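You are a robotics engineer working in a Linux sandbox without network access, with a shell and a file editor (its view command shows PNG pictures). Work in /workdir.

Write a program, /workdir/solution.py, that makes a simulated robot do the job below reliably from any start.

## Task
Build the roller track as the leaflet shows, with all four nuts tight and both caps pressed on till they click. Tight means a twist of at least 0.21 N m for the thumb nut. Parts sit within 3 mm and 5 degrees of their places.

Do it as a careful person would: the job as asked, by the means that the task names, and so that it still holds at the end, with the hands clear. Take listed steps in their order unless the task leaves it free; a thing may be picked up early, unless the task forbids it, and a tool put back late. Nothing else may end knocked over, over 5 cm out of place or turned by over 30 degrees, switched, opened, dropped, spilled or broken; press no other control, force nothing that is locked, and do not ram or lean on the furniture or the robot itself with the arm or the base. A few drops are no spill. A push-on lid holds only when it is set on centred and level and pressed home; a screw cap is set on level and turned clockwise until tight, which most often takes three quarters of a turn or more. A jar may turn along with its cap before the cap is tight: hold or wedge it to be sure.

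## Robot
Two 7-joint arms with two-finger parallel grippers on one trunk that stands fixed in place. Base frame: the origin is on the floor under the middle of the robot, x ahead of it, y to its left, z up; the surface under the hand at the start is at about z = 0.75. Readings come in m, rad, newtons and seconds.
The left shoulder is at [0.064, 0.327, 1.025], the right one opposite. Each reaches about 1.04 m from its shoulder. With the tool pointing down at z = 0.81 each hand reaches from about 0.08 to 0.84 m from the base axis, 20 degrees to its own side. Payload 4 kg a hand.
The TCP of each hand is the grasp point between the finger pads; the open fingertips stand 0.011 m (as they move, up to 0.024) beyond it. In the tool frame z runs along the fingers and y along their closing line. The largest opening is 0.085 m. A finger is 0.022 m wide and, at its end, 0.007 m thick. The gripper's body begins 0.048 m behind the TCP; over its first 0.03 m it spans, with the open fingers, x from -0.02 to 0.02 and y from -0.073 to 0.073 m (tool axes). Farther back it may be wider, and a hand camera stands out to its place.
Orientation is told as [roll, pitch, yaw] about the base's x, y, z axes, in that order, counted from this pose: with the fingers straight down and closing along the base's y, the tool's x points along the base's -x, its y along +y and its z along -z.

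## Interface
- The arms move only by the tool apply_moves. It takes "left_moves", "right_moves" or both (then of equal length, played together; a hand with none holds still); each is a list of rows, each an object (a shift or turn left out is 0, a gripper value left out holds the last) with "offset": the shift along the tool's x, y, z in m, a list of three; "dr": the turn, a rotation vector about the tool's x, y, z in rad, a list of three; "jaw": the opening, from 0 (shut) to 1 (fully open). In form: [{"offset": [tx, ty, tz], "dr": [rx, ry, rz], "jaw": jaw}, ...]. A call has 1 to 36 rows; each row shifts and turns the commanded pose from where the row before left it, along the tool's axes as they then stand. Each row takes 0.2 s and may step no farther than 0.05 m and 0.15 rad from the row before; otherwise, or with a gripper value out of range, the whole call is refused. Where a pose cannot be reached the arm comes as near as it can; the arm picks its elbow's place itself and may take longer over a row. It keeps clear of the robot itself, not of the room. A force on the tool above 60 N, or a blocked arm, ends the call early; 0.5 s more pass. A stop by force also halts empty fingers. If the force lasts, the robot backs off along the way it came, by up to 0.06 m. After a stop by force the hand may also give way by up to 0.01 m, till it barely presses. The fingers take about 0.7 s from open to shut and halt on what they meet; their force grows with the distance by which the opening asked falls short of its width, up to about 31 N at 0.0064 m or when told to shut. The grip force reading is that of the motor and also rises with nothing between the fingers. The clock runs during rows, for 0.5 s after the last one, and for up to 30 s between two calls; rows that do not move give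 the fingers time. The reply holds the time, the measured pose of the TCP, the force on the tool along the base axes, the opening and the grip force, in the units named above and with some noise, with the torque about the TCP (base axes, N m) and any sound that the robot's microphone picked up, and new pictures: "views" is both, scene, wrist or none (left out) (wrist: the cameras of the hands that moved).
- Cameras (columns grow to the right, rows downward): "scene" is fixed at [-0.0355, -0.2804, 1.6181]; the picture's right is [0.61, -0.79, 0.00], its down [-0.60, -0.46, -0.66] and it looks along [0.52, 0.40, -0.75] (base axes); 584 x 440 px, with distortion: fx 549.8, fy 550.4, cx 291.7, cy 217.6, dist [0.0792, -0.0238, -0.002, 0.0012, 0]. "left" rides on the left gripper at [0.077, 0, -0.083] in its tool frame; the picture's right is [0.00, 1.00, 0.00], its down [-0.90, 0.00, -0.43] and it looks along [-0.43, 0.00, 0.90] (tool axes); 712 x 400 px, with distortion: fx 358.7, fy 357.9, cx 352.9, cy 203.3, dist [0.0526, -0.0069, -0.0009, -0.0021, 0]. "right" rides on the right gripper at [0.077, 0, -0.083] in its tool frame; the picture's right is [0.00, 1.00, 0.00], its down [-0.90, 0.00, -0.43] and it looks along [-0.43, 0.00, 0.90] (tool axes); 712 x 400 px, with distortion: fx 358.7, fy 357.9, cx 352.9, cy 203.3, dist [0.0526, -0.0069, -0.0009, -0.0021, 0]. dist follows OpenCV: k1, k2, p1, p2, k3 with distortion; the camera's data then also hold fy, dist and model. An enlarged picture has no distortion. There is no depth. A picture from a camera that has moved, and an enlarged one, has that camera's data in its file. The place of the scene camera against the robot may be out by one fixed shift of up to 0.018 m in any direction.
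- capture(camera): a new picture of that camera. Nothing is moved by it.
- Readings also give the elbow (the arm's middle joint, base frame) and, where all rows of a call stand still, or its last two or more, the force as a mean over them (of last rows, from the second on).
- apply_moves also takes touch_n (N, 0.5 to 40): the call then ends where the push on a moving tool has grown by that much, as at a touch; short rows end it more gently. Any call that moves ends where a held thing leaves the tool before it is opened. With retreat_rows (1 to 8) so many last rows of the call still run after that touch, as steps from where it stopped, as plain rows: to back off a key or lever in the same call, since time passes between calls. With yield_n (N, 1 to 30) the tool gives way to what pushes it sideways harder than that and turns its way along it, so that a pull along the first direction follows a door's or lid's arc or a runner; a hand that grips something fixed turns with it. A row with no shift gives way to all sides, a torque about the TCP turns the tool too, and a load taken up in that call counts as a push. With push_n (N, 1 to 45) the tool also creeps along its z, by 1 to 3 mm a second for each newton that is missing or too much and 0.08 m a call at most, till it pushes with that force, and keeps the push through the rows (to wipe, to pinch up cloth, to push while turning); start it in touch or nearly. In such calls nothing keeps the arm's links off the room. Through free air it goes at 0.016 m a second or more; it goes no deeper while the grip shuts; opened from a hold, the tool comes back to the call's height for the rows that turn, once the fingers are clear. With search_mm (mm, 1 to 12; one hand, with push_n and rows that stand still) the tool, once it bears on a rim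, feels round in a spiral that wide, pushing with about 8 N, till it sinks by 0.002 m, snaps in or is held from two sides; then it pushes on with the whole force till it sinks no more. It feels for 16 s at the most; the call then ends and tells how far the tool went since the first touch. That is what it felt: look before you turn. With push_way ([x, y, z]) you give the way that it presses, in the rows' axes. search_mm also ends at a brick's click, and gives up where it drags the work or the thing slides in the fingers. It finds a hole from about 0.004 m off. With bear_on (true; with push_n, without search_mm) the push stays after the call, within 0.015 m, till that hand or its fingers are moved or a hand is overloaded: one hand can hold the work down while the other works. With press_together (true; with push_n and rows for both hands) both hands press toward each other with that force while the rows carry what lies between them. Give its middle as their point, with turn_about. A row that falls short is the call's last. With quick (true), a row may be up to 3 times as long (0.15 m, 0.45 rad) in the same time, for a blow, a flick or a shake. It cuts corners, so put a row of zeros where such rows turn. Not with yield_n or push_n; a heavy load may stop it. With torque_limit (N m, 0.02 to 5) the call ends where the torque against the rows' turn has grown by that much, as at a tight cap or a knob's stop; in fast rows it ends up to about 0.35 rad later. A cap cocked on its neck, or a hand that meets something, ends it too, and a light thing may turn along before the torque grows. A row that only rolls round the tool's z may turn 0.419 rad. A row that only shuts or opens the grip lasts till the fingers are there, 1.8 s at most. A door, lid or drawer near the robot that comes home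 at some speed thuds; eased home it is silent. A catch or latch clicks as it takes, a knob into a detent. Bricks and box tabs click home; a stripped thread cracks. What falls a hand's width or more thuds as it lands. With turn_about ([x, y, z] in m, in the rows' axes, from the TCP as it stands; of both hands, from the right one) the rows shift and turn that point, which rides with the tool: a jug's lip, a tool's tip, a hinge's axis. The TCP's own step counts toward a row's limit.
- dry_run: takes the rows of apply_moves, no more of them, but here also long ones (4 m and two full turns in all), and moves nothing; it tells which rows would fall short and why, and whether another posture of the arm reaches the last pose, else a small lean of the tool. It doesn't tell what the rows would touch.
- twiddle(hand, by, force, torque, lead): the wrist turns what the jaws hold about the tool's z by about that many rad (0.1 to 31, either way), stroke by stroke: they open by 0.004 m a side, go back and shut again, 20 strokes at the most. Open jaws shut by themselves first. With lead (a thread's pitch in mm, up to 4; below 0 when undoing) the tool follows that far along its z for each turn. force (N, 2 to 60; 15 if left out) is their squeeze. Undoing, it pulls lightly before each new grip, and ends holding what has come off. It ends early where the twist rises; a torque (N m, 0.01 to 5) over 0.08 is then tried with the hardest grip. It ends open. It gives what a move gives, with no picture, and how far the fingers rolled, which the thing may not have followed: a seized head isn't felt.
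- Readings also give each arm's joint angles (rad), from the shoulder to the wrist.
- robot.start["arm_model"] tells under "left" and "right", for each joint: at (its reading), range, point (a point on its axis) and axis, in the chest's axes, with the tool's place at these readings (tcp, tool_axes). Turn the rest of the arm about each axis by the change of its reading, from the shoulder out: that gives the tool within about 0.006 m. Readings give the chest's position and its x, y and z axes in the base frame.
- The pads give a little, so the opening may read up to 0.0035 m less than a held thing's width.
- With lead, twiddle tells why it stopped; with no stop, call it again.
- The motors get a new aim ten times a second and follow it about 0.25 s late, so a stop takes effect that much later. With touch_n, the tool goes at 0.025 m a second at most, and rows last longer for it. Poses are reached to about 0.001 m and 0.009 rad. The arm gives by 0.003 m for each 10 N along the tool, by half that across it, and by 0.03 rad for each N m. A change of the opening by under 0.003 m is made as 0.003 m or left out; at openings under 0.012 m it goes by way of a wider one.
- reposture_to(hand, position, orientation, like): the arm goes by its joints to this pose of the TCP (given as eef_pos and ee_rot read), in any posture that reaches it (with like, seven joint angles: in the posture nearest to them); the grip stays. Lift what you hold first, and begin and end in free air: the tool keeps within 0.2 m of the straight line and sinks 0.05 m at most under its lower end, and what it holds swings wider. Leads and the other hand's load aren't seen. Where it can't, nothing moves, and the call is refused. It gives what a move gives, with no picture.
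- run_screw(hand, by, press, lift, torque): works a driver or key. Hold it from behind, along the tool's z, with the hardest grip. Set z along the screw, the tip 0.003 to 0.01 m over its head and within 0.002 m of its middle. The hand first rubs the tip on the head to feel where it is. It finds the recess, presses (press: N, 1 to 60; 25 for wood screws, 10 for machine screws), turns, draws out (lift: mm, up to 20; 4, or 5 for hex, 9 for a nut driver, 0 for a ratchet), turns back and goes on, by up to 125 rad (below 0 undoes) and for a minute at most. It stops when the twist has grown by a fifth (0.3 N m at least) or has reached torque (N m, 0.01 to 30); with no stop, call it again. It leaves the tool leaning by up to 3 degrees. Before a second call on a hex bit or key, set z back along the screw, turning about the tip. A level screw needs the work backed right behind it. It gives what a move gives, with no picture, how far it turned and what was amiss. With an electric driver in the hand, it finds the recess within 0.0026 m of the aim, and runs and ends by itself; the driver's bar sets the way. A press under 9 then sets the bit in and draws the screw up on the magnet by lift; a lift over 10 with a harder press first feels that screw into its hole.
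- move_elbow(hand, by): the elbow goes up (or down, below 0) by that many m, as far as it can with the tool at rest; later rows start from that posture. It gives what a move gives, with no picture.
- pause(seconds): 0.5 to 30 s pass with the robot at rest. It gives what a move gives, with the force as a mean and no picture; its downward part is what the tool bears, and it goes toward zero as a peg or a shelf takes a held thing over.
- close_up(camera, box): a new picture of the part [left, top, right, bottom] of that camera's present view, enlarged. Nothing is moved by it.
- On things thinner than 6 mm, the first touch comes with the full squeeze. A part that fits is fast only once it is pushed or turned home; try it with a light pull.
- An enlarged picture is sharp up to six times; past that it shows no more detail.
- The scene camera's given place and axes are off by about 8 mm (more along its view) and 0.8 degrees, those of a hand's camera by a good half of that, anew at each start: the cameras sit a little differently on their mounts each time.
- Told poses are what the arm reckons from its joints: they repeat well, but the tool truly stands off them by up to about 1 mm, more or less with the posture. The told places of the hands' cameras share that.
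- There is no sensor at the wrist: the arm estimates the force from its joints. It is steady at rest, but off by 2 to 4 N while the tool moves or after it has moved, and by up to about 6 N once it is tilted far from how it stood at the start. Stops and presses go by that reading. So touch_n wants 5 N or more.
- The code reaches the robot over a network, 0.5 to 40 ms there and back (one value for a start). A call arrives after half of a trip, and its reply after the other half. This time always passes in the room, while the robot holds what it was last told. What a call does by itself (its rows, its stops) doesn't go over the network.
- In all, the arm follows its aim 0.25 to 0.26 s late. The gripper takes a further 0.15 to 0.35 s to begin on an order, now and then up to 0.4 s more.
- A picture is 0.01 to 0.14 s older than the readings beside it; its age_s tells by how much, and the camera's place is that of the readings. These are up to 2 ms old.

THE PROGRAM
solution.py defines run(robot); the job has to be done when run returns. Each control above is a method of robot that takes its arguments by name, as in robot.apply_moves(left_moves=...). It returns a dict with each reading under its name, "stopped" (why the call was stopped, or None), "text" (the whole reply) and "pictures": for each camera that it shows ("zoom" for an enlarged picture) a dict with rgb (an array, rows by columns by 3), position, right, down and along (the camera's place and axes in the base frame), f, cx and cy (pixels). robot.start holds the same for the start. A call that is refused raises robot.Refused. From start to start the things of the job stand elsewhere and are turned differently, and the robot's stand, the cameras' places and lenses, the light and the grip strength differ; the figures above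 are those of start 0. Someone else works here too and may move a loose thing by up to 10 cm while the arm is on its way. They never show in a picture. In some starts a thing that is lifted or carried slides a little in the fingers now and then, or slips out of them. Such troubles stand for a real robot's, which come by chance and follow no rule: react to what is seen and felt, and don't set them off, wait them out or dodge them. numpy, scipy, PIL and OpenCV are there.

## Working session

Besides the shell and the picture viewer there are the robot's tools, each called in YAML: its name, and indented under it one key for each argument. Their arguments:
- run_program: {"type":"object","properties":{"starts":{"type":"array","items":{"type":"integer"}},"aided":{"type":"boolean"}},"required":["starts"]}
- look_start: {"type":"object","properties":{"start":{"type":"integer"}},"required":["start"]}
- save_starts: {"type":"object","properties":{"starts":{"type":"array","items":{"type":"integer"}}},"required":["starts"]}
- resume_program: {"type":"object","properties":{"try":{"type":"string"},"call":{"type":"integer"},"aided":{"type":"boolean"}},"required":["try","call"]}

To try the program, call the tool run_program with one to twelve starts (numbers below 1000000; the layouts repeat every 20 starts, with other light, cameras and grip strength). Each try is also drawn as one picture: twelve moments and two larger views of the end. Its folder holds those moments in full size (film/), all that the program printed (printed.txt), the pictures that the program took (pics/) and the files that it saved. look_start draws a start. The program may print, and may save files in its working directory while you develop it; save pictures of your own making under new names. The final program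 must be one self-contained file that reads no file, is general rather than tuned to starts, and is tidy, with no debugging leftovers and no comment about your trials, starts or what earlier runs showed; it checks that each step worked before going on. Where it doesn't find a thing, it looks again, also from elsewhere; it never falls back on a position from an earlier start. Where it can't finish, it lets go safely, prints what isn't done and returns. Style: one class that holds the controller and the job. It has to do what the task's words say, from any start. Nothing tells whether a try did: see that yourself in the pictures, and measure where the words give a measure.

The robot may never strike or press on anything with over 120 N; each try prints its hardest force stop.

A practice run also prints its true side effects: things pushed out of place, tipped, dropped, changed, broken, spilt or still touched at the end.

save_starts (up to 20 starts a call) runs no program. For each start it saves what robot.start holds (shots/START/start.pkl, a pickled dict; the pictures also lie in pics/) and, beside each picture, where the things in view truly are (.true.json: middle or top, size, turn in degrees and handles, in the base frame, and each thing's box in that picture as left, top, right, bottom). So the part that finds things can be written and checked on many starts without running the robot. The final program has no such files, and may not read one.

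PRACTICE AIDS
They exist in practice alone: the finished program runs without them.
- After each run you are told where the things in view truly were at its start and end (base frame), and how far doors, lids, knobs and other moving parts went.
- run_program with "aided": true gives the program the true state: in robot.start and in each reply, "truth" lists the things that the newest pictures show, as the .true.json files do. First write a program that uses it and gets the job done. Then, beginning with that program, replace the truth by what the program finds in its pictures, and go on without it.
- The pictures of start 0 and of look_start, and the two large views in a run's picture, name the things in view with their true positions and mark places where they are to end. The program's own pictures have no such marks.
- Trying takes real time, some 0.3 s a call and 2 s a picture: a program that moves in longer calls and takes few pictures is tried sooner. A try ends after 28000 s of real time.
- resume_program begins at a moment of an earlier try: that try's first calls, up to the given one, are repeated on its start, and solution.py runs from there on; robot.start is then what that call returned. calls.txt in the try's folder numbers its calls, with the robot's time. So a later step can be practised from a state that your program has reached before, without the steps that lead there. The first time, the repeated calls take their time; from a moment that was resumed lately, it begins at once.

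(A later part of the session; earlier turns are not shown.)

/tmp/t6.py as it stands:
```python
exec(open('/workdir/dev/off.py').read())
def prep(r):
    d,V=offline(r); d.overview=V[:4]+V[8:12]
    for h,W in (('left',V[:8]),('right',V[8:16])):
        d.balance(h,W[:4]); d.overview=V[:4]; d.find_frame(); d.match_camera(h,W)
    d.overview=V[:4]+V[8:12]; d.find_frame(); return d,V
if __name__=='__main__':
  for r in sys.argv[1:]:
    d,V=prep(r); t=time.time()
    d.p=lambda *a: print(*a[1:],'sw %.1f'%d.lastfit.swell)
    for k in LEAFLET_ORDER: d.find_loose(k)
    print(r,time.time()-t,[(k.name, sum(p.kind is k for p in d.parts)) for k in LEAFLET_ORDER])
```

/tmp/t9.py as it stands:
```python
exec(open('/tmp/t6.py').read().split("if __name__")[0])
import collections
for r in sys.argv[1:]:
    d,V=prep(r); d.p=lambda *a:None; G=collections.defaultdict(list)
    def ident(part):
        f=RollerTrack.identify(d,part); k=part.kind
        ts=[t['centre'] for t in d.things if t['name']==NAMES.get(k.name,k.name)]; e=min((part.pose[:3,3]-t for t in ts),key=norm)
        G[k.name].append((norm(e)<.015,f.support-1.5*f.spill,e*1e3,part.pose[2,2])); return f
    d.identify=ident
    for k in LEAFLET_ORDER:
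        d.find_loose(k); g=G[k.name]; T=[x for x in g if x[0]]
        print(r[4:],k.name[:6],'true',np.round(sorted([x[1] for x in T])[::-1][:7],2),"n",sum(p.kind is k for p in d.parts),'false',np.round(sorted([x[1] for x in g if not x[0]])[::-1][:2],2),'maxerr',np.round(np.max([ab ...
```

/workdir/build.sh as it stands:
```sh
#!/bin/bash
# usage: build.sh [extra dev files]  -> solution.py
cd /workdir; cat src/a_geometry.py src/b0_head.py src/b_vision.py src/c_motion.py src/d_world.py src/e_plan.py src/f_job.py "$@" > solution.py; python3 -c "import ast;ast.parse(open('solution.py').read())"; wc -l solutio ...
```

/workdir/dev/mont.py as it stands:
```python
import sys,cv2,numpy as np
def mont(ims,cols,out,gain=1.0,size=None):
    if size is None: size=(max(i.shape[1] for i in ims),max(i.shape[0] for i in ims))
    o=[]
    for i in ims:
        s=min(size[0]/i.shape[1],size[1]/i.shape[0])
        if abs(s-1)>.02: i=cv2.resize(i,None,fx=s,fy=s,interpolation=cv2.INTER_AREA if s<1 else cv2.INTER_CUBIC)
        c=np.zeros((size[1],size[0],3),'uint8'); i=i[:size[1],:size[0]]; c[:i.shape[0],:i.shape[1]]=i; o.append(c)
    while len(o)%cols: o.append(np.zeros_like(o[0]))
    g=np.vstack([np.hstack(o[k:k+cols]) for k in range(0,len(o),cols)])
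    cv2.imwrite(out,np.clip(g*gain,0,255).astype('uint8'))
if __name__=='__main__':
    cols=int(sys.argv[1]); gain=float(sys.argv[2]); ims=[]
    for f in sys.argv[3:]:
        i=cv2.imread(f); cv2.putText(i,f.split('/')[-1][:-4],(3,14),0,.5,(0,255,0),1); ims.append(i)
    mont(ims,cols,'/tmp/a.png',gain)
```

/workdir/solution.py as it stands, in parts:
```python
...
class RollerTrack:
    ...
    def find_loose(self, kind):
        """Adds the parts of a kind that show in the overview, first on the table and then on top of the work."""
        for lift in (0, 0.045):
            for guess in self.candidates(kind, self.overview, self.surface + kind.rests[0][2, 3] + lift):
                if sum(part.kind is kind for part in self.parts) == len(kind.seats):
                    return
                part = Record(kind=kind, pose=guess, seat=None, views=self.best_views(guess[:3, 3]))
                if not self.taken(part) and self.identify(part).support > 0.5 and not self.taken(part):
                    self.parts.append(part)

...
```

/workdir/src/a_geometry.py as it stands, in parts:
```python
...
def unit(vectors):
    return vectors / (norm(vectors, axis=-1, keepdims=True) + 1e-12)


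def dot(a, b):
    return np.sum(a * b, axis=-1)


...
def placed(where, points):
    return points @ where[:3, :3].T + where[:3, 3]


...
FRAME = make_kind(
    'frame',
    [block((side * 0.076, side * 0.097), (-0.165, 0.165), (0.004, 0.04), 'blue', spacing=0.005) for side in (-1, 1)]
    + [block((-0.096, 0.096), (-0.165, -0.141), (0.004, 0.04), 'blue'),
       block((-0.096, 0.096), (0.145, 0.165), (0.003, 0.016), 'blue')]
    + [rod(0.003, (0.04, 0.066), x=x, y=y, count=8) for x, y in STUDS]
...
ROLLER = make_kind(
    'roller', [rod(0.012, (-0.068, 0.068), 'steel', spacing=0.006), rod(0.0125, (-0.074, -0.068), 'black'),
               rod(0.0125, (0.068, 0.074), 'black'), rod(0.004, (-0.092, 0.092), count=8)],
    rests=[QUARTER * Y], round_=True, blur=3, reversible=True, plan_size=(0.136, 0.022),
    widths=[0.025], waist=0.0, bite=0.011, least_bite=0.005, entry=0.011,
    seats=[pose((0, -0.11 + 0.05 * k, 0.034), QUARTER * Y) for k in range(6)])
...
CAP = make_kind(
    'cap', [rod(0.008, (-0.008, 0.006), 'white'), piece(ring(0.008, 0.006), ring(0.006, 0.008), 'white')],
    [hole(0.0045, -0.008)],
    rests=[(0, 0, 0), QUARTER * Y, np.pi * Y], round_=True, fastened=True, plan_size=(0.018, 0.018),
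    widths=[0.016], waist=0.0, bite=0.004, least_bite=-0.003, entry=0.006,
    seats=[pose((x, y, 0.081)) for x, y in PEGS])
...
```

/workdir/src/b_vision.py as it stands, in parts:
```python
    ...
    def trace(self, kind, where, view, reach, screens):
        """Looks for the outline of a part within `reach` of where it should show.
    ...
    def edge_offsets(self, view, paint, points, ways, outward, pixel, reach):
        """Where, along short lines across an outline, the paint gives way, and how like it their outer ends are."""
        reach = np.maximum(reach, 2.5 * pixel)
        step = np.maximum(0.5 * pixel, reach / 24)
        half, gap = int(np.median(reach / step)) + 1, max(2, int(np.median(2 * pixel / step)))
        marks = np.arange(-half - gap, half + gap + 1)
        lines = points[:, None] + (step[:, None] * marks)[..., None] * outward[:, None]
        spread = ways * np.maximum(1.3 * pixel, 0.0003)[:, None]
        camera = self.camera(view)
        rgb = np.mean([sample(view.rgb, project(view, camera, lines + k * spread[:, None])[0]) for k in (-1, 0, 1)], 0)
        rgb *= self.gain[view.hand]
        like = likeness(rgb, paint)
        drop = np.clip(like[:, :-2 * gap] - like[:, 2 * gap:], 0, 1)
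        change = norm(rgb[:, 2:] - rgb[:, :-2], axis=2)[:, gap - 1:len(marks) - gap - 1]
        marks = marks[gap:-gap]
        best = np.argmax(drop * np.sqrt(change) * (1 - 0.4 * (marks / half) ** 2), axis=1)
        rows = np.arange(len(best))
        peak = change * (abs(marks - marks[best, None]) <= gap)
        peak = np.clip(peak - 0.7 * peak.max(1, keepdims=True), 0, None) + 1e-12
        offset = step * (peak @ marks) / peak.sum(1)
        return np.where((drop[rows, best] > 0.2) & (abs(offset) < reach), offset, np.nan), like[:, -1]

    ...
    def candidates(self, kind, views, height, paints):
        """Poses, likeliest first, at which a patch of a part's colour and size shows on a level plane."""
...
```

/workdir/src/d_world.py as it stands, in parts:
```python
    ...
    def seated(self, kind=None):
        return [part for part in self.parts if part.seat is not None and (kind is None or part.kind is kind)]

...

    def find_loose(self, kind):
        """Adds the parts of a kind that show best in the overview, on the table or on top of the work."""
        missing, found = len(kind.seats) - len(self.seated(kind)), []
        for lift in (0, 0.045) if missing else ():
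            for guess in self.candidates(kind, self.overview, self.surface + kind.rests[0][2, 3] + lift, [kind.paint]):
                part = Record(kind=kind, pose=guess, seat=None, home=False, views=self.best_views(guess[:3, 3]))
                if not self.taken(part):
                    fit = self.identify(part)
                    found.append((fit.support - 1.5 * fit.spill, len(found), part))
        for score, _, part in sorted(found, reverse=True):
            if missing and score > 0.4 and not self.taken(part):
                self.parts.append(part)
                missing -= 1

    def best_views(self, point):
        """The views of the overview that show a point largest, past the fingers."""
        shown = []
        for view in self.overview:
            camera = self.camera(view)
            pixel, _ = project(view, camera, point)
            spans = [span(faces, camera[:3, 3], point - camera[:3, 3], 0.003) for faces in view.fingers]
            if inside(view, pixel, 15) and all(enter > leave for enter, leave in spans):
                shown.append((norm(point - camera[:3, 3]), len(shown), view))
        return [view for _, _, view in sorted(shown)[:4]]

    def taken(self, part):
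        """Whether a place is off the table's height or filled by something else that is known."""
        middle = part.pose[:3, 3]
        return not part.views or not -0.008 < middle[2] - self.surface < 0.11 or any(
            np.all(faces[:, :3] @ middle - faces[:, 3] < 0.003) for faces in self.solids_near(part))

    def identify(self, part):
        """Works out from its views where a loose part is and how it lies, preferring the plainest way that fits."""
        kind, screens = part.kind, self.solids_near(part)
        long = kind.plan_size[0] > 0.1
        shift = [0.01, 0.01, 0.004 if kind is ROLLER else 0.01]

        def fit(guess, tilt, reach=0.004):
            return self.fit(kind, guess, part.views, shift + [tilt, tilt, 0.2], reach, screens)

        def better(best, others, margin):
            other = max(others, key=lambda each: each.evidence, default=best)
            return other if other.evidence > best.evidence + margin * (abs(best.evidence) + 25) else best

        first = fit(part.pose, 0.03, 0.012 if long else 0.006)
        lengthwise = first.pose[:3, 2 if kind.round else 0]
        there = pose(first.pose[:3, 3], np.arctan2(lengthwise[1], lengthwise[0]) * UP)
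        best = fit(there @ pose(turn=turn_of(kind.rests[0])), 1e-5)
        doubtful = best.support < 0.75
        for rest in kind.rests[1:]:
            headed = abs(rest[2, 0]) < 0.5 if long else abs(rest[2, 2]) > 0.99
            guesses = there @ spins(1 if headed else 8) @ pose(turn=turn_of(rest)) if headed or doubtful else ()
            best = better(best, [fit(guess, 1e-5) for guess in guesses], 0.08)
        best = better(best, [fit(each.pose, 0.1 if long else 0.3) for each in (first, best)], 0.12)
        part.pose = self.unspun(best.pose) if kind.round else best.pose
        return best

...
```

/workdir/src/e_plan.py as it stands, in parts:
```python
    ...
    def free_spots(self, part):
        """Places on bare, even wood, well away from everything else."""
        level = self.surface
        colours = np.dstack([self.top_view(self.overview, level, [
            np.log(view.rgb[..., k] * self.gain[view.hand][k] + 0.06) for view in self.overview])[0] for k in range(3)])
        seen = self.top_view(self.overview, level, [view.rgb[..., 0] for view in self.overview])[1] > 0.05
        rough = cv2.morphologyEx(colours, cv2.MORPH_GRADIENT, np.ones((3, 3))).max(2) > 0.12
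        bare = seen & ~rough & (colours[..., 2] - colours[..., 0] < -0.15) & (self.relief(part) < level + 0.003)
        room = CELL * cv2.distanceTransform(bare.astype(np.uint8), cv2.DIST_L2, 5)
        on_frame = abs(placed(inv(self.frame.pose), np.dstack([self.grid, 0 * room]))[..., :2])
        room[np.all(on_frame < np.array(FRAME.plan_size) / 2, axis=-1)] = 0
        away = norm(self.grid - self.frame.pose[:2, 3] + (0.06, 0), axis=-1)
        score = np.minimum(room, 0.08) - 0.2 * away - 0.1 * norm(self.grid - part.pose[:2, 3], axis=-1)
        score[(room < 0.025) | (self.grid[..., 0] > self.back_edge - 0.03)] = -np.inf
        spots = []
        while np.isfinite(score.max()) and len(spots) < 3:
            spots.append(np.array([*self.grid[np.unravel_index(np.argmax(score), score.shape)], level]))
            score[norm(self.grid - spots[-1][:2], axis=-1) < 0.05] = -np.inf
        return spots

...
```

View /tmp/a.png

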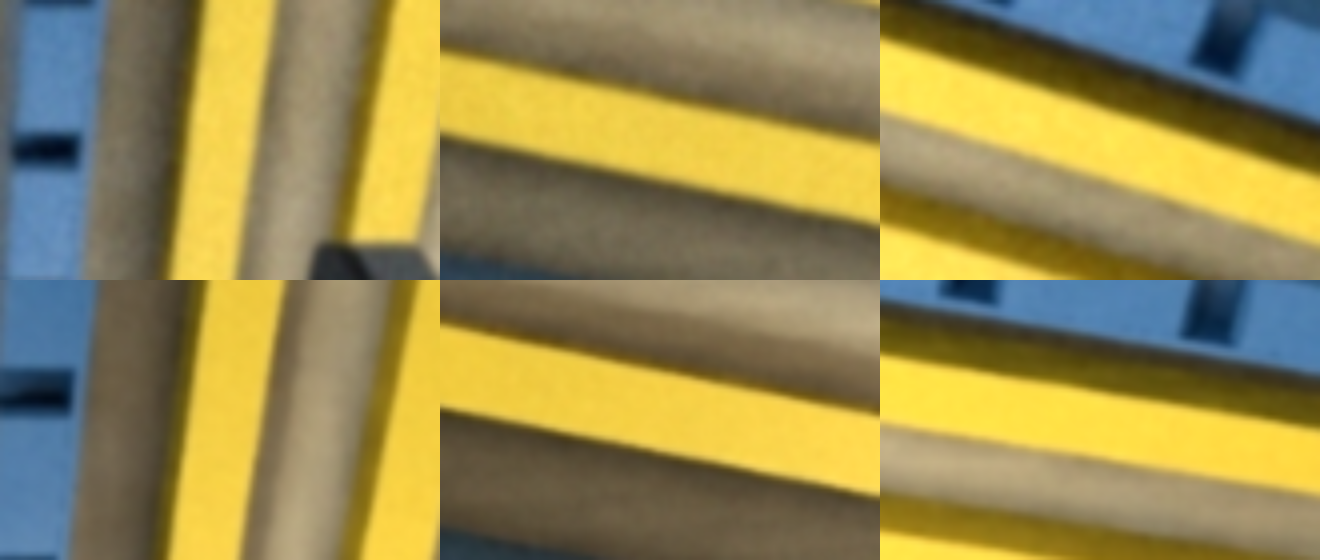

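```bash
cd /workdir && python3 - <<'EOF'
p='src/b_vision.py'; s=open(p).read()
s=s.replace("""        change = norm(rgb[:, 2:] - rgb[:, :-2], axis=2)[:, gap - 1:len(marks) - gap - 1]
""","""        change = (rgb[:, 2:] - rgb[:, :-2])[:, gap - 1:len(marks) - gap - 1]
        if paint in ('blue', 'yellow', 'red'):
            tone = unit(np.sum(rgb * like[..., None] ** 4, axis=1, keepdims=True))
            change = change - 0.85 * tone * dot(change, tone)[..., None]    # mere shading makes no outline
        change = norm(change, axis=2)
""")
open(p,'w').write(s)
p='src/d_world.py'; s=open(p).read()
a=s.index('    def find_loose'); b=s.index('    def best_views')
s=s[:a]+'''    def find_loose(self, kind):
        """Adds the parts of a kind that show best in the overview, on the table or else on top of the work."""
        missing, found = len(kind.seats) - len(self.seated(kind)), []
        for lift in (0, 0.045):
            if sum(score > 0.55 for score, _, _ in found) >= missing + (kind is CAP and missing and lift):
                break
            for guess in self.candidates(kind, self.overview, self.surface + kind.rests[0][2, 3] + lift, [kind.paint]):
                part = Record(kind=kind, pose=guess, seat=None, home=False, views=self.best_views(guess[:3, 3]))
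                if not self.taken(part) and (not lift or self.on_frame(guess[:3, 3], 0.02)):
                    fit = self.identify(part)
                    found.append((fit.support - 1.5 * fit.spill, len(found), part))
        for score, _, part in sorted(found, reverse=True):
            if missing and score > 0.4 and not self.taken(part):
                self.parts.append(part)
                missing -= 1

    def on_frame(self, points, margin):
        return np.all(abs(placed(inv(self.frame.pose), points)[..., :2]) < np.array(FRAME.plan_size) / 2 + margin, axis=-1)

'''+s[b:]
s=s.replace("""        for lift in (0, 0.045):
            if sum(score > 0.55 for score, _, _ in found) >= missing + (kind is CAP and missing and lift):
                break
""","""        for lift in (0, 0.045) if missing else ():
""")
s=s.replace("shift = [0.01, 0.01, 0.004 if kind is ROLLER else 0.01]","shift = [0.01, 0.01, 0.004 if kind is ROLLER or len(part.views) < 2 else 0.01]")
open(p,'w').write(s)
p='src/e_plan.py'; s=open(p).read()
s=s.replace("""        on_frame = abs(placed(inv(self.frame.pose), np.dstack([self.grid, 0 * room]))[..., :2])
        room[np.all(on_frame < np.array(FRAME.plan_size) / 2, axis=-1)] = 0
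""","""        room[self.on_frame(np.dstack([self.grid, 0 * room]), 0)] = 0
""")
open(p,'w').write(s)
EOF
sed -i "s/d,V=prep(r); d.p=lambda \*a:None; G=/d,V=prep(r); d.p=lambda *a:None; print('frame %.2f'%d.lastfit.support,d.err(FRAME,d.frame.pose)[:22],round(d.surface,4)); G=/" /tmp/t9.py
time python3 /tmp/t9.py 009_start17 009_start10 009_start11 009_start8 | grep -v roller
```

```text
frame 0.81 err [-1.1 -1.6 -2.1] t 0.7564
start17 guide  true [0.85 0.82] n 2 false [0.3  0.29] maxerr [1.4 1.6 1.8] zz [1. 1.]
start17 thumb  true [0.94 0.88 0.82 0.72] n 4 false [0.44 0.41] maxerr [1.2 2.5 4.7] zz [1. 1. 1. 1.]
start17 end st true [0.94] n 1 false [] maxerr [0.5 1.6 1.5] zz [1.]
start17 cap true [0.85 0.77] n 2 false [0.48 0.4 ] maxerr [0.3 1.3 2.1] zz [1.   0.99]
frame 0.90 err [-0.4  1.2  0.1] t 0.7567
start10 guide  true [0.94 0.92] n 2 false [0.37 0.36] maxerr [0.3 0.7 1.3] zz [1. 1.]
start10 thumb  true [0.9  0.86 0.85 0.82] n 4 false [ 0.01 -0.04] maxerr [1.6 0.6 1.5] zz [1. 1. 1. 1.]
start10 end st true [0.83] n 1 false [] maxerr [0.8 0.1 0.6] zz [1.]
start10 cap true [0.77 0.77] n 2 false [0.51 0.41] maxerr [1.7 0.3 1.3] zz [1. 1.]
frame 0.93 err [-0.3 -0.  -0.4] t 0.7569
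start11 guide  true [0.94 0.89] n 2 false [0.33 0.32] maxerr [0.3 0.2 0.4] zz [1. 1.]
start11 thumb  true [0.95 0.92 0.89 0.81] n 4 false [0.45 0.33] maxerr [0.8 1.3 2.7] zz [1. 1. 1. 1.]
start11 end st true [0.97] n 1 false [] maxerr [0.4 0.7 1.7] zz [1.]
start11 cap true [0.78 0.73] n 2 false [0.4 0.3] maxerr [0.5 1.  2.3] zz [1. 1.]
frame 0.87 err [-0.1 -0.5 -0.7] t 0.7569
start8 guide  true [0.94 0.84] n 2 false [0.29 0.28] maxerr [1.  0.4 1.9] zz [1. 1.]
start8 thumb  true [0.94 0.94 0.85 0.84] n 4 false [0.46 0.4 ] maxerr [0.4 0.8 2.1] zz [1. 1. 1. 1.]
start8 end st true [0.95] n 1 false [] maxerr [0.1 0.4 0.8] zz [1.]
start8 cap true [0.89 0.84] n 2 false [0.45 0.4 ] maxerr [0.2 0.5 1.4] zz [1. 1.]
real	1m12.424s
user	1m12.392s
sys	0m0.668s
```

```bash
cd /workdir && sed -i 's/if missing and score > 0.4 and not/if missing and score > (0.42 if kind is ROLLER else 0.55) and not/' src/d_world.py && ./build.sh dev/wrap.py && cat > dev/ev.sh <<'EOF'
#!/bin/bash
# events of a run: ev.sh RUN [grep pattern] [width]
grep -v '^#[0-9]* t[0-9]*     ' /workdir/runs/$1/trace.txt | grep -E "${2:-.}" | sed 's/ true yaw/ ty/; s/np.float64//g; s/array//g; s/  */ /g' | cut -c1-${3:-170}
EOF
chmod +x dev/ev.sh
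```

```text
1148 solution.py
```

run_program:
  starts: [8,3,19]
  aided: true

```text
start 8: the program ran to its end; ended at 1285 s after 426 calls; force stops 0; side effects: none; picture: runs/010_start8/film.png
truly, at the start (base frame, m): track frame middle [0.51, 0.025, 0.797], turned -90.0 degrees; steel roller middle [0.32, 0.325, 0.774], turned 0.0 degrees; steel roller middle [0.374, 0.325, 0.774], turned 0.0 degrees; steel roller middle [0.428, 0.325, 0.774], turned 0.0 degrees; steel roller middle [0.482, 0.325, 0.774], turned 0.0 degrees; steel roller middle [0.536, 0.325, 0.774], turned 0.0 degrees; steel roller middle [0.59, 0.325, 0.774], turned 0.0 degrees; guide rail middle [0.37, 0.03, 0.765], turned -90.0 degrees; guide rail middle [0.318, 0.03, 0.765], turned -90.0 degrees; end stop middle [0.38, -0.2, 0.773], turned 60.0 degrees; thumb nut middle [0.549, -0.276, 0.766], turned -57.0 degrees; thumb nut middle [0.495, -0.363, 0.766], turned -166.0 degrees; peg cap middle [0.436, -0.286, 0.766], turned -19.0 degrees; thumb nut middle [0.635, -0.23, 0.758], turned -106.0 degrees; thumb nut middle [0.325, -0.324, 0.766], turned 51.0 degrees; peg cap middle [0.631, -0.318, 0.758], turned 167.0 degrees
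truly, at the end (base frame, m): track frame middle [0.51, 0.025, 0.797], turned -90.0 degrees; steel roller middle [0.51, 0.165, 0.792], turned -90.0 degrees; steel roller middle [0.51, 0.115, 0.792], turned 90.0 degrees; steel roller middle [0.511, 0.065, 0.792], turned -90.0 degrees; steel roller middle [0.51, -0.035, 0.792], turned -90.0 degrees; steel roller middle [0.511, -0.085, 0.792], turned -90.0 degrees; steel roller middle [0.51, 0.015, 0.792], turned -90.0 degrees; guide rail middle [0.425, 0.039, 0.805], turned -90.0 degrees; guide rail middle [0.595, 0.039, 0.805], turned -90.0 degrees; end stop middle [0.511, -0.128, 0.813], turned 90.0 degrees; thumb nut middle [0.425, 0.14, 0.82], turned -91.0 degrees; thumb nut middle [0.595, -0.06, 0.82], turned -45.0 degrees; peg cap middle [0.435, -0.288, 0.766], turned -19.0 degrees; thumb nut middle [0.425, -0.06, 0.82], turned -150.0 degrees; peg cap middle [0.631, -0.318, 0.758], turned 167.0 degrees; marker pen middle [0.605, 0.525, 0.759], turned 7.0 degrees
truly, parts that move: used tissue carton first short base flap turns from 90 (shut) to 0 (open) degrees: -8.8 at the start, -8.8 to -8.8 on the way, -8.8 at the end; flat cup carton first short base flap turns from 90 (shut) to 0 (open) degrees: 0.1 at the start, 0.1 to 0.1 on the way, 0.1 at the end; flat cup carton second long base flap turns from 90 (shut) to 0 (open) degrees: 0 at the start, 0 to 0 on the way, 0 at the end; flat sock carton first short base flap turns from 90 (shut) to 0 (open) degrees: 0 at the start, 0 to 0 on the way, 0 at the end; flat sock carton second long base flap turns from 90 (shut) to 0 (open) degrees: -0 at the start, -0 to -0 on the way, -0 at the end; flat tea carton second long base flap turns from 90 (shut) to 0 (open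) degrees: -0 at the start, -0 to -0 on the way, -0 at the end; flat sock carton first long base flap turns from 90 (shut) to 0 (open) degrees: 0 at the start, 0 to 0 on the way, 0 at the end; flat cup carton first long base flap turns from 90 (shut) to 0 (open) degrees: 0 at the start, 0 to 0 on the way, 0 at the end
At 331 s: the thumb nut does not go into its seat.
At 1198 s: the frame is not where it was.
At 1264 s: the cap does not sit in the fingers as it should.
Not done: 2 of 2 caps.
sim 1284.8 real 2271 calls 426

start 3: the program ran to its end; ended at 355 s after 248 calls; force stops 0; side effects: none; picture: runs/010_start3/film.png
truly, at the start (base frame, m): track frame middle [0.66, 0.075, 0.797], turned -90.0 degrees; steel roller middle [0.47, 0.375, 0.774], turned 0.0 degrees; steel roller middle [0.524, 0.375, 0.774], turned 0.0 degrees; steel roller middle [0.578, 0.375, 0.774], turned 0.0 degrees; steel roller middle [0.632, 0.375, 0.774], turned 0.0 degrees; steel roller middle [0.686, 0.375, 0.774], turned 0.0 degrees; steel roller middle [0.74, 0.375, 0.774], turned 0.0 degrees; guide rail middle [0.52, 0.08, 0.765], turned -90.0 degrees; guide rail middle [0.468, 0.08, 0.765], turned -90.0 degrees; end stop middle [0.762, -0.13, 0.773], turned 90.0 degrees; thumb nut middle [0.512, -0.131, 0.766], turned -175.0 degrees; thumb nut middle [0.699, -0.341, 0.758], turned 95.0 degrees; peg cap middle [0.481, -0.236, 0.766], turned 161.0 degrees; thumb nut middle [0.607, -0.159, 0.766], turned 169.0 degrees; thumb nut middle [0.465, -0.111, 0.766], turned -138.0 degrees; peg cap middle [0.79, -0.328, 0.758], turned -158.0 degrees
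truly, at the end (base frame, m): track frame middle [0.66, 0.075, 0.797], turned -90.0 degrees; steel roller middle [0.47, 0.375, 0.774], turned 0.0 degrees; steel roller middle [0.525, 0.374, 0.774], turned 0.0 degrees; steel roller middle [0.66, 0.065, 0.792], turned -90.0 degrees; steel roller middle [0.66, 0.015, 0.792], turned 90.0 degrees; steel roller middle [0.66, -0.035, 0.792], turned -90.0 degrees; steel roller middle [0.661, 0.115, 0.792], turned -90.0 degrees; guide rail middle [0.52, 0.08, 0.765], turned -90.0 degrees; guide rail middle [0.468, 0.08, 0.765], turned -90.0 degrees; end stop middle [0.762, -0.13, 0.773], turned 90.0 degrees; thumb nut middle [0.512, -0.131, 0.766], turned -175.0 degrees; thumb nut middle [0.699, -0.341, 0.758], turned 95.0 degrees; peg cap middle [0.481, -0.236, 0.766], turned 161.0 degrees; thumb nut middle [0.607, -0.159, 0.766], turned 169.0 degrees; thumb nut middle [0.465, -0.111, 0.766], turned -138.0 degrees; peg cap middle [0.79, -0.328, 0.758], turned -158.0 degrees
At 118 s: the roller does not go into its seat.
At 200 s: the roller does not go into its seat.
At 331 s: the roller does not go into its seat.
Not done: 6 of 6 rollers.
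Not done: 2 of 2 guide rails.
Not done: 4 of 4 thumb nuts.
Not done: 1 of 1 end stops.
Not done: 2 of 2 caps.
sim 355.3 real 499 calls 248

start 19: the program ran to its end; ended at 409 s after 281 calls; force stops 0; side effects: none; picture: runs/010_start19/film.png
truly, at the start (base frame, m): track frame middle [0.61, 0.075, 0.797], turned -90.0 degrees; steel roller middle [0.42, 0.375, 0.774], turned 0.0 degrees; steel roller middle [0.474, 0.375, 0.774], turned 0.0 degrees; steel roller middle [0.528, 0.375, 0.774], turned 0.0 degrees; steel roller middle [0.582, 0.375, 0.774], turned 0.0 degrees; steel roller middle [0.636, 0.375, 0.774], turned 0.0 degrees; steel roller middle [0.69, 0.375, 0.774], turned 0.0 degrees; guide rail middle [0.47, 0.08, 0.765], turned -90.0 degrees; guide rail middle [0.418, 0.08, 0.765], turned -90.0 degrees; end stop middle [0.524, -0.174, 0.773], turned 91.0 degrees; thumb nut middle [0.755, -0.031, 0.758], turned -67.0 degrees; thumb nut middle [0.445, -0.308, 0.766], turned -151.0 degrees; peg cap middle [0.692, -0.201, 0.766], turned -120.0 degrees; thumb nut middle [0.455, -0.12, 0.766], turned -24.0 degrees; thumb nut middle [0.395, -0.168, 0.766], turned 101.0 degrees; peg cap middle [0.593, -0.351, 0.758], turned -1.0 degrees
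truly, at the end (base frame, m): track frame middle [0.61, 0.075, 0.797], turned -90.0 degrees; steel roller middle [0.609, 0.214, 0.792], turned 90.0 degrees; steel roller middle [0.61, 0.165, 0.792], turned -90.0 degrees; steel roller middle [0.611, 0.065, 0.792], turned -90.0 degrees; steel roller middle [0.61, 0.015, 0.792], turned -90.0 degrees; steel roller middle [0.61, 0.115, 0.792], turned 90.0 degrees; guide rail middle [0.525, 0.09, 0.805], turned -90.0 degrees; guide rail middle [0.418, 0.08, 0.765], turned -90.0 degrees; end stop middle [0.524, -0.174, 0.773], turned 91.0 degrees; thumb nut middle [0.755, -0.031, 0.758], turned -67.0 degrees; thumb nut middle [0.445, -0.308, 0.766], turned -151.0 degrees; peg cap middle [0.593, -0.351, 0.758], turned -1.0 degrees; marker pen middle [0.705, 0.575, 0.759], turned 7.0 degrees; new tape roll middle [0.705, 0.665, 0.774], turned -90.0 degrees
truly, parts that move: flat cup carton first short base flap turns from 90 (shut) to 0 (open) degrees: 0.1 at the start, 0.1 to 0.1 on the way, 0.1 at the end; flat sock carton first short base flap turns from 90 (shut) to 0 (open) degrees: 0 at the start, 0 to 0 on the way, 0 at the end; flat sock carton first long base flap turns from 90 (shut) to 0 (open) degrees: 0 at the start, 0 to 0 on the way, 0 at the end
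At 169 s: the roller does not go into its seat.
At 294 s: the roller does not go into its seat.
At 401 s: the fingers met something above the guide rail.
Not done: 2 of 2 guide rails.
Not done: 4 of 4 thumb nuts.
Not done: 1 of 1 end stops.
Not done: 2 of 2 caps.
sim 409.2 real 573 calls 281
```

```bash
cd /workdir && dev/ev.sh 010_start8 . 150 | head -64
```

```text
#23 t31 calib right [ 4. -1.7 5.9] [-4.3 -0.3 5.7] sup 0.70 frame [0.5104 0.0242 0.757 ] z[0. 0. 1.] x[ 1. -0.002] err [ 0.4 -0.8 -0.5] ty -90.0 tilt 
#40 t61 calib left [ 4.8 -1.5 -1.2] [ 3.4 -8.8 8.6] sup 0.72 frame [0.5092 0.0244 0.7565] z[0. 0. 1.] x[ 1. -0.001] err [-0.8 -0.6 -1. ] ty -90.0 tilt
#40 t61 survey frame [0.5097 0.0243 0.757 ] z[0. 0. 1.] x[1. 0.002] err [-0.3 -0.7 -0.5] ty -90.0 tilt 0 [('rolle', [0.72, 0.71, 0.71, 0.71, 0.67, 0.6
#40 t61 plan roller {} 0.1s ('left', 0.35, 'pick', ([-90., 0., -0.]), 'place', ([-180., -15., -0.]), 'grip', ([-0. , -0. , 12.6]))
#43 t82 identify sup 0.76 last 0.73 roller [0.5358 0.3239 0.7739] z[0. 1. 0.] x[0. 0.] err [-0.2 -1.1 -0.1] ty 0.0 tilt 90
#43 t82 plan roller {} 0.0s ('left', 0.27, 'pick', ([-90., 0., -0.]), 'place', ([-180., -15., -0.]), 'grip', ([-0. , -0. , 12.6]))
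#50 t92 inhand sup 0.67 [-0. 1.2 0.1] [ -0. -20. 6.] roller [ 0.5099 -0.0869 0.8148] z[ 1. -0.01 -0.02] x[0.018 0.259] err [-1.1 -1.9 -0.2] ty -89.0 t
#51 t92 track sup 0.92 [-0.7 -0.6 0. ] yaw -0.4 err [-1.1 -1.3 -0.5] ty -90.0 tilt 0
#56 t97 track sup 0.92 [ 0.5 -0.3 -0.1] yaw 0.2 err [-0.6 -1.6 -0.6] ty -90.0 tilt 0
#57 t97 confirm sup 0.68 [ 1. -0.5 0.9] roller [ 0.5104 -0.0871 0.7918] z[ 1. 0. -0.] x[-0.002 0.001] err [ 0.4 -2.1 -0.2] ty -90.0 tilt 90
#57 t97 plan roller {} 0.1s ('left', 0.18, 'pick', ([-90., 0., 0.]), 'place', ([-180., -0., 0.]), 'grip', ([ 0. , -0. , 12.6]))
#60 t102 identify sup 0.77 last 0.68 roller [0.4813 0.3243 0.7735] z[-0. 1. 0.] x[-0. 0.] err [-0.7 -0.7 -0.5] ty 0.0 tilt 90
#60 t102 plan roller {} 0.1s ('left', 0.07, 'pick', ([-90., 0., 0.]), 'place', ([-180., -0., 0.]), 'grip', ([-0. , 0. , 12.6]))
#67 t112 inhand sup 0.75 [-0.6 1.3 -0. ] [ -0. -21. 8.] roller [ 0.5097 -0.0384 0.8146] z[-1. 0.01 0.02] x[-0.022 -0.002] err [-1.3 -1.4 -0.4] ty -95.
#68 t112 track sup 0.88 [-0.4 0.6 -0.3] yaw 0.1 err [-1. -1. -0.9] ty -90.0 tilt 0
#73 t118 track sup 0.90 [ 0.4 -0.2 -0.1] yaw 0.1 err [-0.6 -1.2 -1. ] ty -90.0 tilt 0
#74 t118 confirm sup 0.73 [-0.6 -0.5 0.6] roller [ 0.5088 -0.0367 0.7911] z[ 1. -0. -0.01] x[-0.014 -0. ] err [-1.2 -1.7 -0.9] ty -90.0 tilt 90
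#74 t118 plan roller {} 0.0s ('left', 0.51, 'pick', ([-90., 0., 0.]), 'place', ([-180., -0., 0.]), 'grip', ([-0. , -0. , 12.6]))
#77 t122 identify sup 0.72 last 0.71 roller [0.5899 0.3241 0.7733] z[ 0. 1. -0.] x[-0. -0.] err [-0.1 -0.9 -0.7] ty 0.0 tilt 90
#77 t122 plan roller {} 0.0s ('left', 0.43, 'pick', ([-90., -0., 0.]), 'place', ([-180., -0., 0.]), 'grip', ([-0. , -0. , 12.6]))
#84 t132 inhand sup 0.74 [-0.4 1.5 -0. ] [ -0. -20. 12.] roller [0.508 0.0125 0.8133] z[-1. 0.01 0.02] x[-0.023 0.002] err [-1. -1.5 -0.7] ty -94.0 ti
#85 t132 track sup 0.80 [-0.2 0.3 -0.2] yaw -0.2 err [-0.8 -0.9 -1.2] ty -90.0 tilt 0
#90 t138 track sup 0.92 [-0.1 0.1 -0.1] yaw 0.4 err [-0.9 -0.8 -1.3] ty -90.0 tilt 0
#91 t138 confirm sup 0.71 [-0. -0.8 0.6] roller [0.5091 0.0134 0.7908] z[ 1. -0. -0.02] x[-0.016 -0. ] err [-0.9 -1.6 -1.2] ty -90.0 tilt 90
#91 t138 plan roller {} 0.0s ('left', 0.16, 'pick', ([-90., 0., 0.]), 'place', ([-180., -0., 0.]), 'grip', ([ 0. , -0. , 12.6]))
#94 t142 identify sup 0.77 last 0.65 roller [0.4274 0.3242 0.7736] z[-0. 1. 0.] x[-0. 0.] err [-0.6 -0.8 -0.4] ty 0.0 tilt 90
#94 t142 plan roller {} 0.0s ('left', 0.06, 'pick', ([-90., 0., 0.]), 'place', ([-180., -0., 0.]), 'grip', ([ 0. , -0. , 12.6]))
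#101 t152 inhand sup 0.79 [-0.3 1. -0.4] [ -1. -25. 4.] roller [0.5092 0.0638 0.8131] z[-1. 0.01 0.02] x[-0.021 0.002] err [-0.8 -1.2 0.1] ty 41.0 til
#102 t152 track sup 0.90 [ 0.1 0.1 -0.1] yaw 0.6 err [-0.8 -0.7 -1.4] ty -90.0 tilt 0
#105 t155 inhand sup 0.75 [ 0.1 0.2 -0.3] [-0. -8. 3.] roller [0.5087 0.0651 0.8132] z[-1. -0. 0.] x[-0.003 -0.003] err [-1.3 -1.9 0.2] ty -17.0 tilt 
#106 t155 track sup 0.90 [ 0.4 -0.4 -0. ] yaw 0.4 err [-0.4 -1. -1.4] ty -90.0 tilt 0
#111 t160 track sup 0.94 [-0.4 0.1 -0.1] yaw 0.2 err [-0.8 -0.9 -1.5] ty -90.0 tilt 0
#112 t160 confirm sup 0.75 [ 0.8 -0.8 0.9] roller [0.51 0.0633 0.7909] z[ 1. 0. -0.01] x[-0.015 0.001] err [-1. -1.7 -1.1] ty -90.0 tilt 90
#112 t160 plan roller {} 0.1s ('left', 0.44, 'pick', ([90., 10., 0.]), 'place', ([-180., -0., 10.]), 'grip', ([-0. , -0. , 12.6]))
#115 t165 identify sup 0.72 last 0.57 roller [0.3738 0.3238 0.7733] z[-0.01 1. 0. ] x[-0. 0.] err [-0.2 -1.2 -0.7] ty 0.0 tilt 90
#115 t165 plan roller {} 0.0s ('left', 0.3, 'pick', ([90., 10., 0.]), 'place', ([-180., -0., 10.]), 'grip', ([-0. , -0. , 12.6]))
#122 t175 inhand sup 0.75 [-1.5 1.1 -0.3] [ -0. -24. 3.] roller [0.5071 0.1132 0.8133] z[ 1. -0. -0.02] x[ 0.023 -0.001] err [-1.9 -1.8 0.3] ty 89.0 t
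#123 t175 track sup 0.84 [-0.5 -0. -0.1] yaw -0.4 err [-1.3 -0.9 -1.6] ty -90.0 tilt 0
#128 t180 track sup 0.83 [ 0.4 -0.3 0.2] yaw -0.6 err [-0.8 -1.2 -1.4] ty -90.0 tilt 0
#129 t180 confirm sup 0.76 [0.4 0.2 0.3] roller [0.5097 0.114 0.7904] z[ 1. 0. -0.01] x[-0.008 0.001] err [-0.3 -1. -1.6] ty 90.0 tilt 90
#129 t180 plan roller {} 0.1s ('right', 0.53, 'pick', ([-90., 10., -0.]), 'place', ([180., -0., -10.]), 'grip', ([-0. , 0. , 12.6]))
#134 t196 identify sup 0.70 last 0.64 roller [0.3202 0.3241 0.7737] z[ 0. 1. -0.] x[-0. -0.] err [ 0.2 -0.9 -0.3] ty 0.0 tilt 90
#134 t196 plan roller {} 0.0s ('right', 0.23, 'pick', ([-90., 10., -0.]), 'place', ([180., -0., -10.]), 'grip', ([-0. , 0. , 12.6]))
#141 t206 inhand sup 0.57 [-0.5 1.3 9. ] [-0. -9. 0.] roller [0.51 0.1632 0.8037] z[ 1. -0. -0.01] x[ 0.014 -0. ] err [ 1. -1.8 -9.3] ty 119.0 tilt 90
#142 t206 track sup 0.75 [1. 0. 0.] yaw -3.3 err [ 0.1 -1.2 -1.4] ty -90.0 tilt 0
#147 t211 track sup 0.86 [ 0.2 -0.1 0.5] yaw -1.7 err [ 0.3 -1.3 -0.8] ty -90.0 tilt 0
#148 t211 confirm sup 0.72 [-0.9 0.1 0.2] roller [0.5097 0.1638 0.7908] z[ 1. 0. -0.01] x[-0.005 0. ] err [-0.3 -1.2 -1.2] ty -90.0 tilt 90
#148 t211 plan guide rail {} 0.0s ('right', 0.21, 'pick', ([-90., 0., 0.]), 'place', ([-90., -0., 0.]), 'grip', ([ 0. , -0. , 19.4]))
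#151 t216 identify sup 0.88 last 0.94 guide rail [0.3708 0.0296 0.7649] z[ 0. -0. 1.] x[0.003 1. ] err [ 0.8 -0.4 -0.1] ty -90.0 tilt 0
#151 t216 plan guide rail {} 0.0s ('right', 0.04, 'pick', ([-90., 0., 0.]), 'place', ([-90., -0., 0.]), 'grip', ([ 0. , 0. , 19.4]))
#158 t224 inhand sup 0.87 [-0. 0.9 0.2] [ 1. -2. 1.] guide rail [0.4259 0.0383 0.8415] z[-0. -0. -1.] x[0.003 1. ] err [ 0.9 -0.7 -0.5] ty -90.0 tilt 
#159 t224 track sup 0.79 [ 0.5 -0. 0.1] yaw -0.6 err [ 0.8 -1.3 -0.8] ty -90.0 tilt 0
#164 t230 track sup 0.64 [-0.6 0. 0.2] yaw -1.5 err [ 0.2 -1.3 -0.6] ty -90.0 tilt 0
#165 t230 confirm sup 0.88 [ 0.6 -0.1 0. ] guide rail [0.4258 0.0387 0.804 ] z[0. 0. 1.] x[0.002 1. ] err [ 0.8 -0.3 -1. ] ty -90.0 tilt 0
#165 t230 plan guide rail {} 0.0s ('right', 0.47, 'pick', ([-90., 0., -0.]), 'place', ([-90., -0., 0.]), 'grip', ([ 0. , -0. , 19.4]))
#168 t232 identify sup 0.91 last 0.93 guide rail [0.3189 0.0303 0.7658] z[ 0. -0. 1.] x[0.003 1. ] err [0.9 0.3 0.8] ty -90.0 tilt 0
#168 t232 plan guide rail {} 0.0s ('right', 0.45, 'pick', ([-90., 0., 0.]), 'place', ([-90., -0., 0.]), 'grip', ([ 0. , 0. , 19.4]))
#175 t241 inhand sup 0.85 [0. 0.2 0.1] [0. 2. 1.] guide rail [0.5954 0.0388 0.8424] z[ 0. 0. -1.] x[0.004 1. ] err [ 0.4 -0.2 0.4] ty -90.0 tilt 0
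#176 t241 track sup 0.53 [ 0.1 -0. -0. ] yaw -1.8 err [ 0.3 -1.3 -0.6] ty -90.0 tilt 0
#181 t248 track sup 0.87 [0.5 0. 0.1] yaw 0.5 err [ 0.7 -1.3 -0.5] ty -90.0 tilt 0
#182 t248 confirm sup 0.85 [-0.5 -0.1 0.3] guide rail [0.5952 0.0386 0.8043] z[-0. -0. 1.] x[0.004 1. ] err [ 0.2 -0.4 -0.7] ty -90.0 tilt 0
#182 t248 plan thumb nut {} 0.1s ('right', 1.07, 'pick', ([-119., -0., 0.]), 'place', ([-150., -0., 0.]), 'grip', ([-0. , -0. , 24.2]))
#185 t251 identify sup 0.84 last 0.86 thumb nut [ 0.6356 -0.2311 0.7571] z[0. 0. 1.] x[ 0.607 -0.795] err [ 0.6 -1.1 -0.9] ty -106.0 tilt 0
#185 t251 plan thumb nut {} 0.1s ('right', 0.97, 'pick', ([-128., -0., 0.]), 'place', ([-150., -0., 0.]), 'grip', ([-0. , -0. , 23.3]))
```

```bash
cd /workdir && dev/ev.sh 010_start8 'identify|inhand|track|confirm|TROUBLE|survey' 200 | tail -n +42 | sed -E 's/\[ ?0\.[0-9]+ +-?0\.[0-9]+ +0\.[0-9]+ ?\] z/z/; s/ x\[[^]]*\]//; s/ ty .*//' | cut -c1-120
```

```text
#181 t248 track sup 0.87 [0.5 0. 0.1] yaw 0.5 err [ 0.7 -1.3 -0.5]
#182 t248 confirm sup 0.85 [-0.5 -0.1 0.3] guide rail z[-0. -0. 1.] err [ 0.2 -0.4 -0.7]
#185 t251 identify sup 0.84 last 0.86 thumb nut z[0. 0. 1.] err [ 0.6 -1.1 -0.9]
#192 t260 inhand sup 0.70 [ 1. 1. -0.7] [ 0. -4. 0.] thumb nut z[0. 0. 1.] err [ 0.6 -1.5 -0.6]
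#193 t260 track sup 0.89 [-0.2 -0.1 -0.1] yaw -0.5 err [ 0.6 -1.4 -0.6]
#198 t265 track sup 0.92 [ 0.2 0.3 -0. ] yaw -1.3 err [ 0.8 -1.1 -0.6]
#199 t265 confirm sup 0.81 [ 0.2 -0.2 1.1] thumb nut z[-0.01 0. 1. ] err [ 0.9 -1.2 -0. ]
#202 t269 identify sup 0.93 last 0.85 thumb nut z[-0. 0. 1.] err [ 0.2 -1.2 -1.3]
#209 t280 inhand sup 0.74 [ 0.4 1. -1.2] [ 1. -3. 0.] thumb nut z[ 0. -0. 1.] err [ 0.7 -0.9 0.3]
#210 t280 track sup 0.79 [-0.3 -0.1 0. ] yaw -0.9 err [ 0.5 -1.2 -0.6]
#215 t286 track sup 0.82 [ 0.1 -0. -0.1] yaw -0.7 err [ 0.5 -1.2 -0.7]
#216 t286 confirm sup 0.79 [ 0.3 -0. 1.4] thumb nut z[-0. -0. 1.] err [ 1. -1.2 0.2]
#219 t290 identify sup 0.92 last 0.78 thumb nut z[-0. -0. 1.] err [-0.3 -1.1 -1.1]
#226 t301 inhand sup 0.73 [-0.1 0.2 -1.5] [ 1. -3. 0.] thumb nut z[-0. 0. 1.] err [-0.1 -0.7 0.4]
#227 t301 track sup 0.90 [-0. 0.3 -0. ] yaw -1.5 err [ 0.5 -1. -0.7]
#232 t306 track sup 0.86 [-0.1 -0.3 -0. ] yaw -0.8 err [ 0.4 -1.3 -0.7]
#233 t306 confirm sup 0.81 [0.3 0.5 1.2] thumb nut z[0. 0. 1.] err [ 0.6 -0.8 0. ]
#236 t310 identify sup 0.88 last 0.85 thumb nut z[-0. 0. 1.] err [ 0.6 -0.6 0.2]
#243 t321 inhand sup 0.84 [ 0.7 -0.2 -0.7] [-0. -3. 0.] thumb nut z[-0.01 -0. 1. ] err [-0.5 0.1 0.4]
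#244 t321 track sup 0.84 [0. 0.5 0. ] yaw -1.9 err [ 0.4 -0.8 -0.7]
#247 t324 inhand sup 0.83 [ 0.3 0.2 -0.4] [-0. 1. 0.] thumb nut z[ 0.01 -0. 1. ] err [-1.5 -0.7 0.4]
#248 t324 track sup 0.84 [-0.1 0. 0. ] yaw -2.0 err [ 0.3 -0.8 -0.7]
#251 t326 inhand sup 0.84 [ 0.4 -0.1 -0.2] [-0. 7. 0.] thumb nut z[0.01 0. 1. ] err [-0.9 -0.3 0.6]
#252 t326 track sup 0.81 [-0.1 0.1 0. ] yaw -2.6 err [ 0.2 -0.7 -0.7]
#255 t330 inhand sup 0.85 [ 0.1 -0.1 -0.1] [ 0. 6. -0.] thumb nut z[ 0.01 -0. 1. ] err [-1.8 -0.3 1. ]
#256 t330 track sup 0.86 [0.1 0. 0. ] yaw -2.3 err [ 0.3 -0.7 -0.7]
#257 t331 TROUBLE the thumb nut does not go into its seat
#283 t364 survey frame z[0. 0. 1.] err [-0.2 -0.6 0.1]
#286 t378 identify sup 0.92 last 0.84 thumb nut z[-0. -0. 1.] err [-0.7 0.1 -1.1]
#293 t389 inhand sup 0.73 [ 1.3 0.2 -0.8] [ 1. -10. -0.] thumb nut z[-0.01 -0. 1. ] err [-1.6 -1.5 -0.5]
#294 t389 track sup 0.91 [-1.1 -0.7 -0.1] yaw -0.9 err [-1.2 -1.3 0. ]
#297 t392 inhand sup 0.75 [ 1. 0.1 -0.3] [-0. -3. 0.] thumb nut z[-0. 0. 1.] err [-2.1 -1.2 -0.1]
#298 t392 track sup 0.90 [-0.5 -0.6 -0. ] yaw -1.4 err [-1.7 -1.9 0. ]
#303 t398 track sup 0.90 [0.5 0.2 0. ] yaw -1.2 err [-1.2 -1.7 0. ]
#304 t398 confirm sup 0.82 [-0.4 0.5 0.6] thumb nut z[-0. 0. 1.] err [-1.5 -1.3 0.2]
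#307 t401 track sup 0.91 [ 0.1 1.2 -0.1] yaw -0.3 err [-1.1 -0.6 -0.1]
#315 t594 track sup 0.95 [-0.2 -0.1 -0.1] yaw -0.4 err [-1.3 -0.7 -0.2]
#316 t594 confirm sup 0.75 [-0.2 -0.4 0.5] thumb nut z[0.01 0.01 1. ] err [-1.6 -1. -0.2]
#319 t597 track sup 0.91 [-0.1 -0.5 -0.2] yaw -1.6 err [-1.4 -1.2 -0.4]
#327 t787 track sup 0.79 [ 1.1 0.3 -0.1] yaw 2.2 err [-0.3 -0.9 -0.5]
#328 t787 confirm sup 0.70 [-1.1 -0.2 1. ] thumb nut z[-0. 0.01 1. ] err [-1.6 -1.2 -0.1]
#331 t790 track sup 0.79 [-1.1 -0.5 -0.1] yaw 1.8 err [-1.4 -1.4 -0.7]
#339 t983 track sup 0.63 [ 0.4 0.1 -0.1] yaw 0.8 err [-1. -1.3 -0.8]
#340 t983 confirm sup 0.69 [-0.3 -0.2 0.8] thumb nut z[0. 0.01 1. ] err [-1.3 -1.4 -0.5]
#343 t986 track sup 0.93 [-0. -0.3 0. ] yaw -0.6 err [-1. -1.6 -0.8]
#351 t1180 track sup 0.52 [0.1 0.1 0. ] yaw 1.0 err [-0.9 -1.5 -0.8]
#352 t1180 confirm sup 0.72 [-0.5 -0.3 1.2] thumb nut z[0. 0.01 1. ] err [-1.5 -1.7 -0.1]
#355 t1183 identify sup 0.92 last 0.91 end stop z[ 0. -0. 1.] err [-1.9 -1.2 -2.2]
#362 t1191 inhand sup 0.86 [-0.1 1.4 -0.3] [4. 3. 1.] end stop z[ 0.01 0.01 -1. ] err [-0.8 -1.5 -2.4]
#363 t1191 track sup 0.73 [ 0. -0.4 0. ] yaw 1.3 err [-0.9 -1.9 -0.8]
#368 t1198 confirm sup 0.23 [ -6.4 149.8 -54.9] end stop z[ 0. -0. 1.] err [ -7.1 149. -56.2]
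#368 t1198 TROUBLE the frame is not where it was
#389 t1228 survey frame z[0. 0. 1.] err [-0.1 -0.6 -0.7]
#392 t1241 identify sup 0.88 last 0.89 end stop z[ 0. -0. 1.] err [-0.6 -1.3 -2.1]
#398 t1247 inhand sup 0.84 [ 0.4 1.2 -0.3] [4. 0. 5.] end stop z[-0. 0. -1.] err [-0.5 -1.1 -1.9]
#399 t1247 track sup 0.76 [ 0.1 -1.1 -0.1] yaw -0.2 err [ 0. -1.7 -0.8]
#404 t1254 track sup 0.78 [-0.3 0.3 -0.1] yaw -0.1 err [-0.2 -1.4 -0.8]
#405 t1254 confirm sup 0.95 [ 0.5 0.2 -0.2] end stop z[-0. -0. 1.] err [-0.7 -1.2 -1.6]
#408 t1256 identify sup 0.75 last 0.90 cap z[-0. -0. 1.] err [-1.3 -1.4 -1.7]
#415 t1264 inhand sup 0.28 [0. 0. 0.] [-0. 0. -0.] cap z[-0. 0. 1.] err [-0.7 -1.2 -1.3]
#415 t1264 TROUBLE the cap does not sit in the fingers as it should
```

```bash
cd /workdir && grep -E 'twidd' runs/010_start8/trace.txt | sed -E 's/q \[[^]]*\]//; s/  */ /g' | cut -c1-420 | head -5; grep -c twidd runs/010_start8/trace.txt
```

```text
#309 t465 twidd l [ 0.4246 -0.0605 0.8456] [ 0.01 -0. -1.22] F [-0.9, 1.1, 0.0] Mz -0.1 w 0.0416 fingers rolled: 14.312 | strokes: 6
#310 t524 twidd l [ 0.4241 -0.0599 0.8455] [ 0. -0. -1.05] F [0.3, -0.4, 1.2] Mz -0.14 w 0.0416 fingers rolled: 12.392 | strokes: 5
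#311 t591 twidd l [ 0.4238 -0.0607 0.8452] [-0.01 0. 0.93] F [1.4, 0.2, 1.2] Mz 0.02 w 0.0416 fingers rolled: 11.449 | strokes: 6 | stopped: the twist at the wrist rose to the torque asked for
#321 t660 twidd l [0.424 0.1394 0.8435] [ 0. 0.01 -1.13] F [-0.5, 0.3, 1.1] Mz -0.1 w 0.0408 fingers rolled: 14.486 | strokes: 6
#322 t732 twidd l [0.4249 0.1389 0.8418] [-0.01 -0.01 -1.14] F [-0.1, 0.3, -0.1] Mz -0.09 w 0.0408 fingers rolled: 15.708 | strokes: 6
12
```

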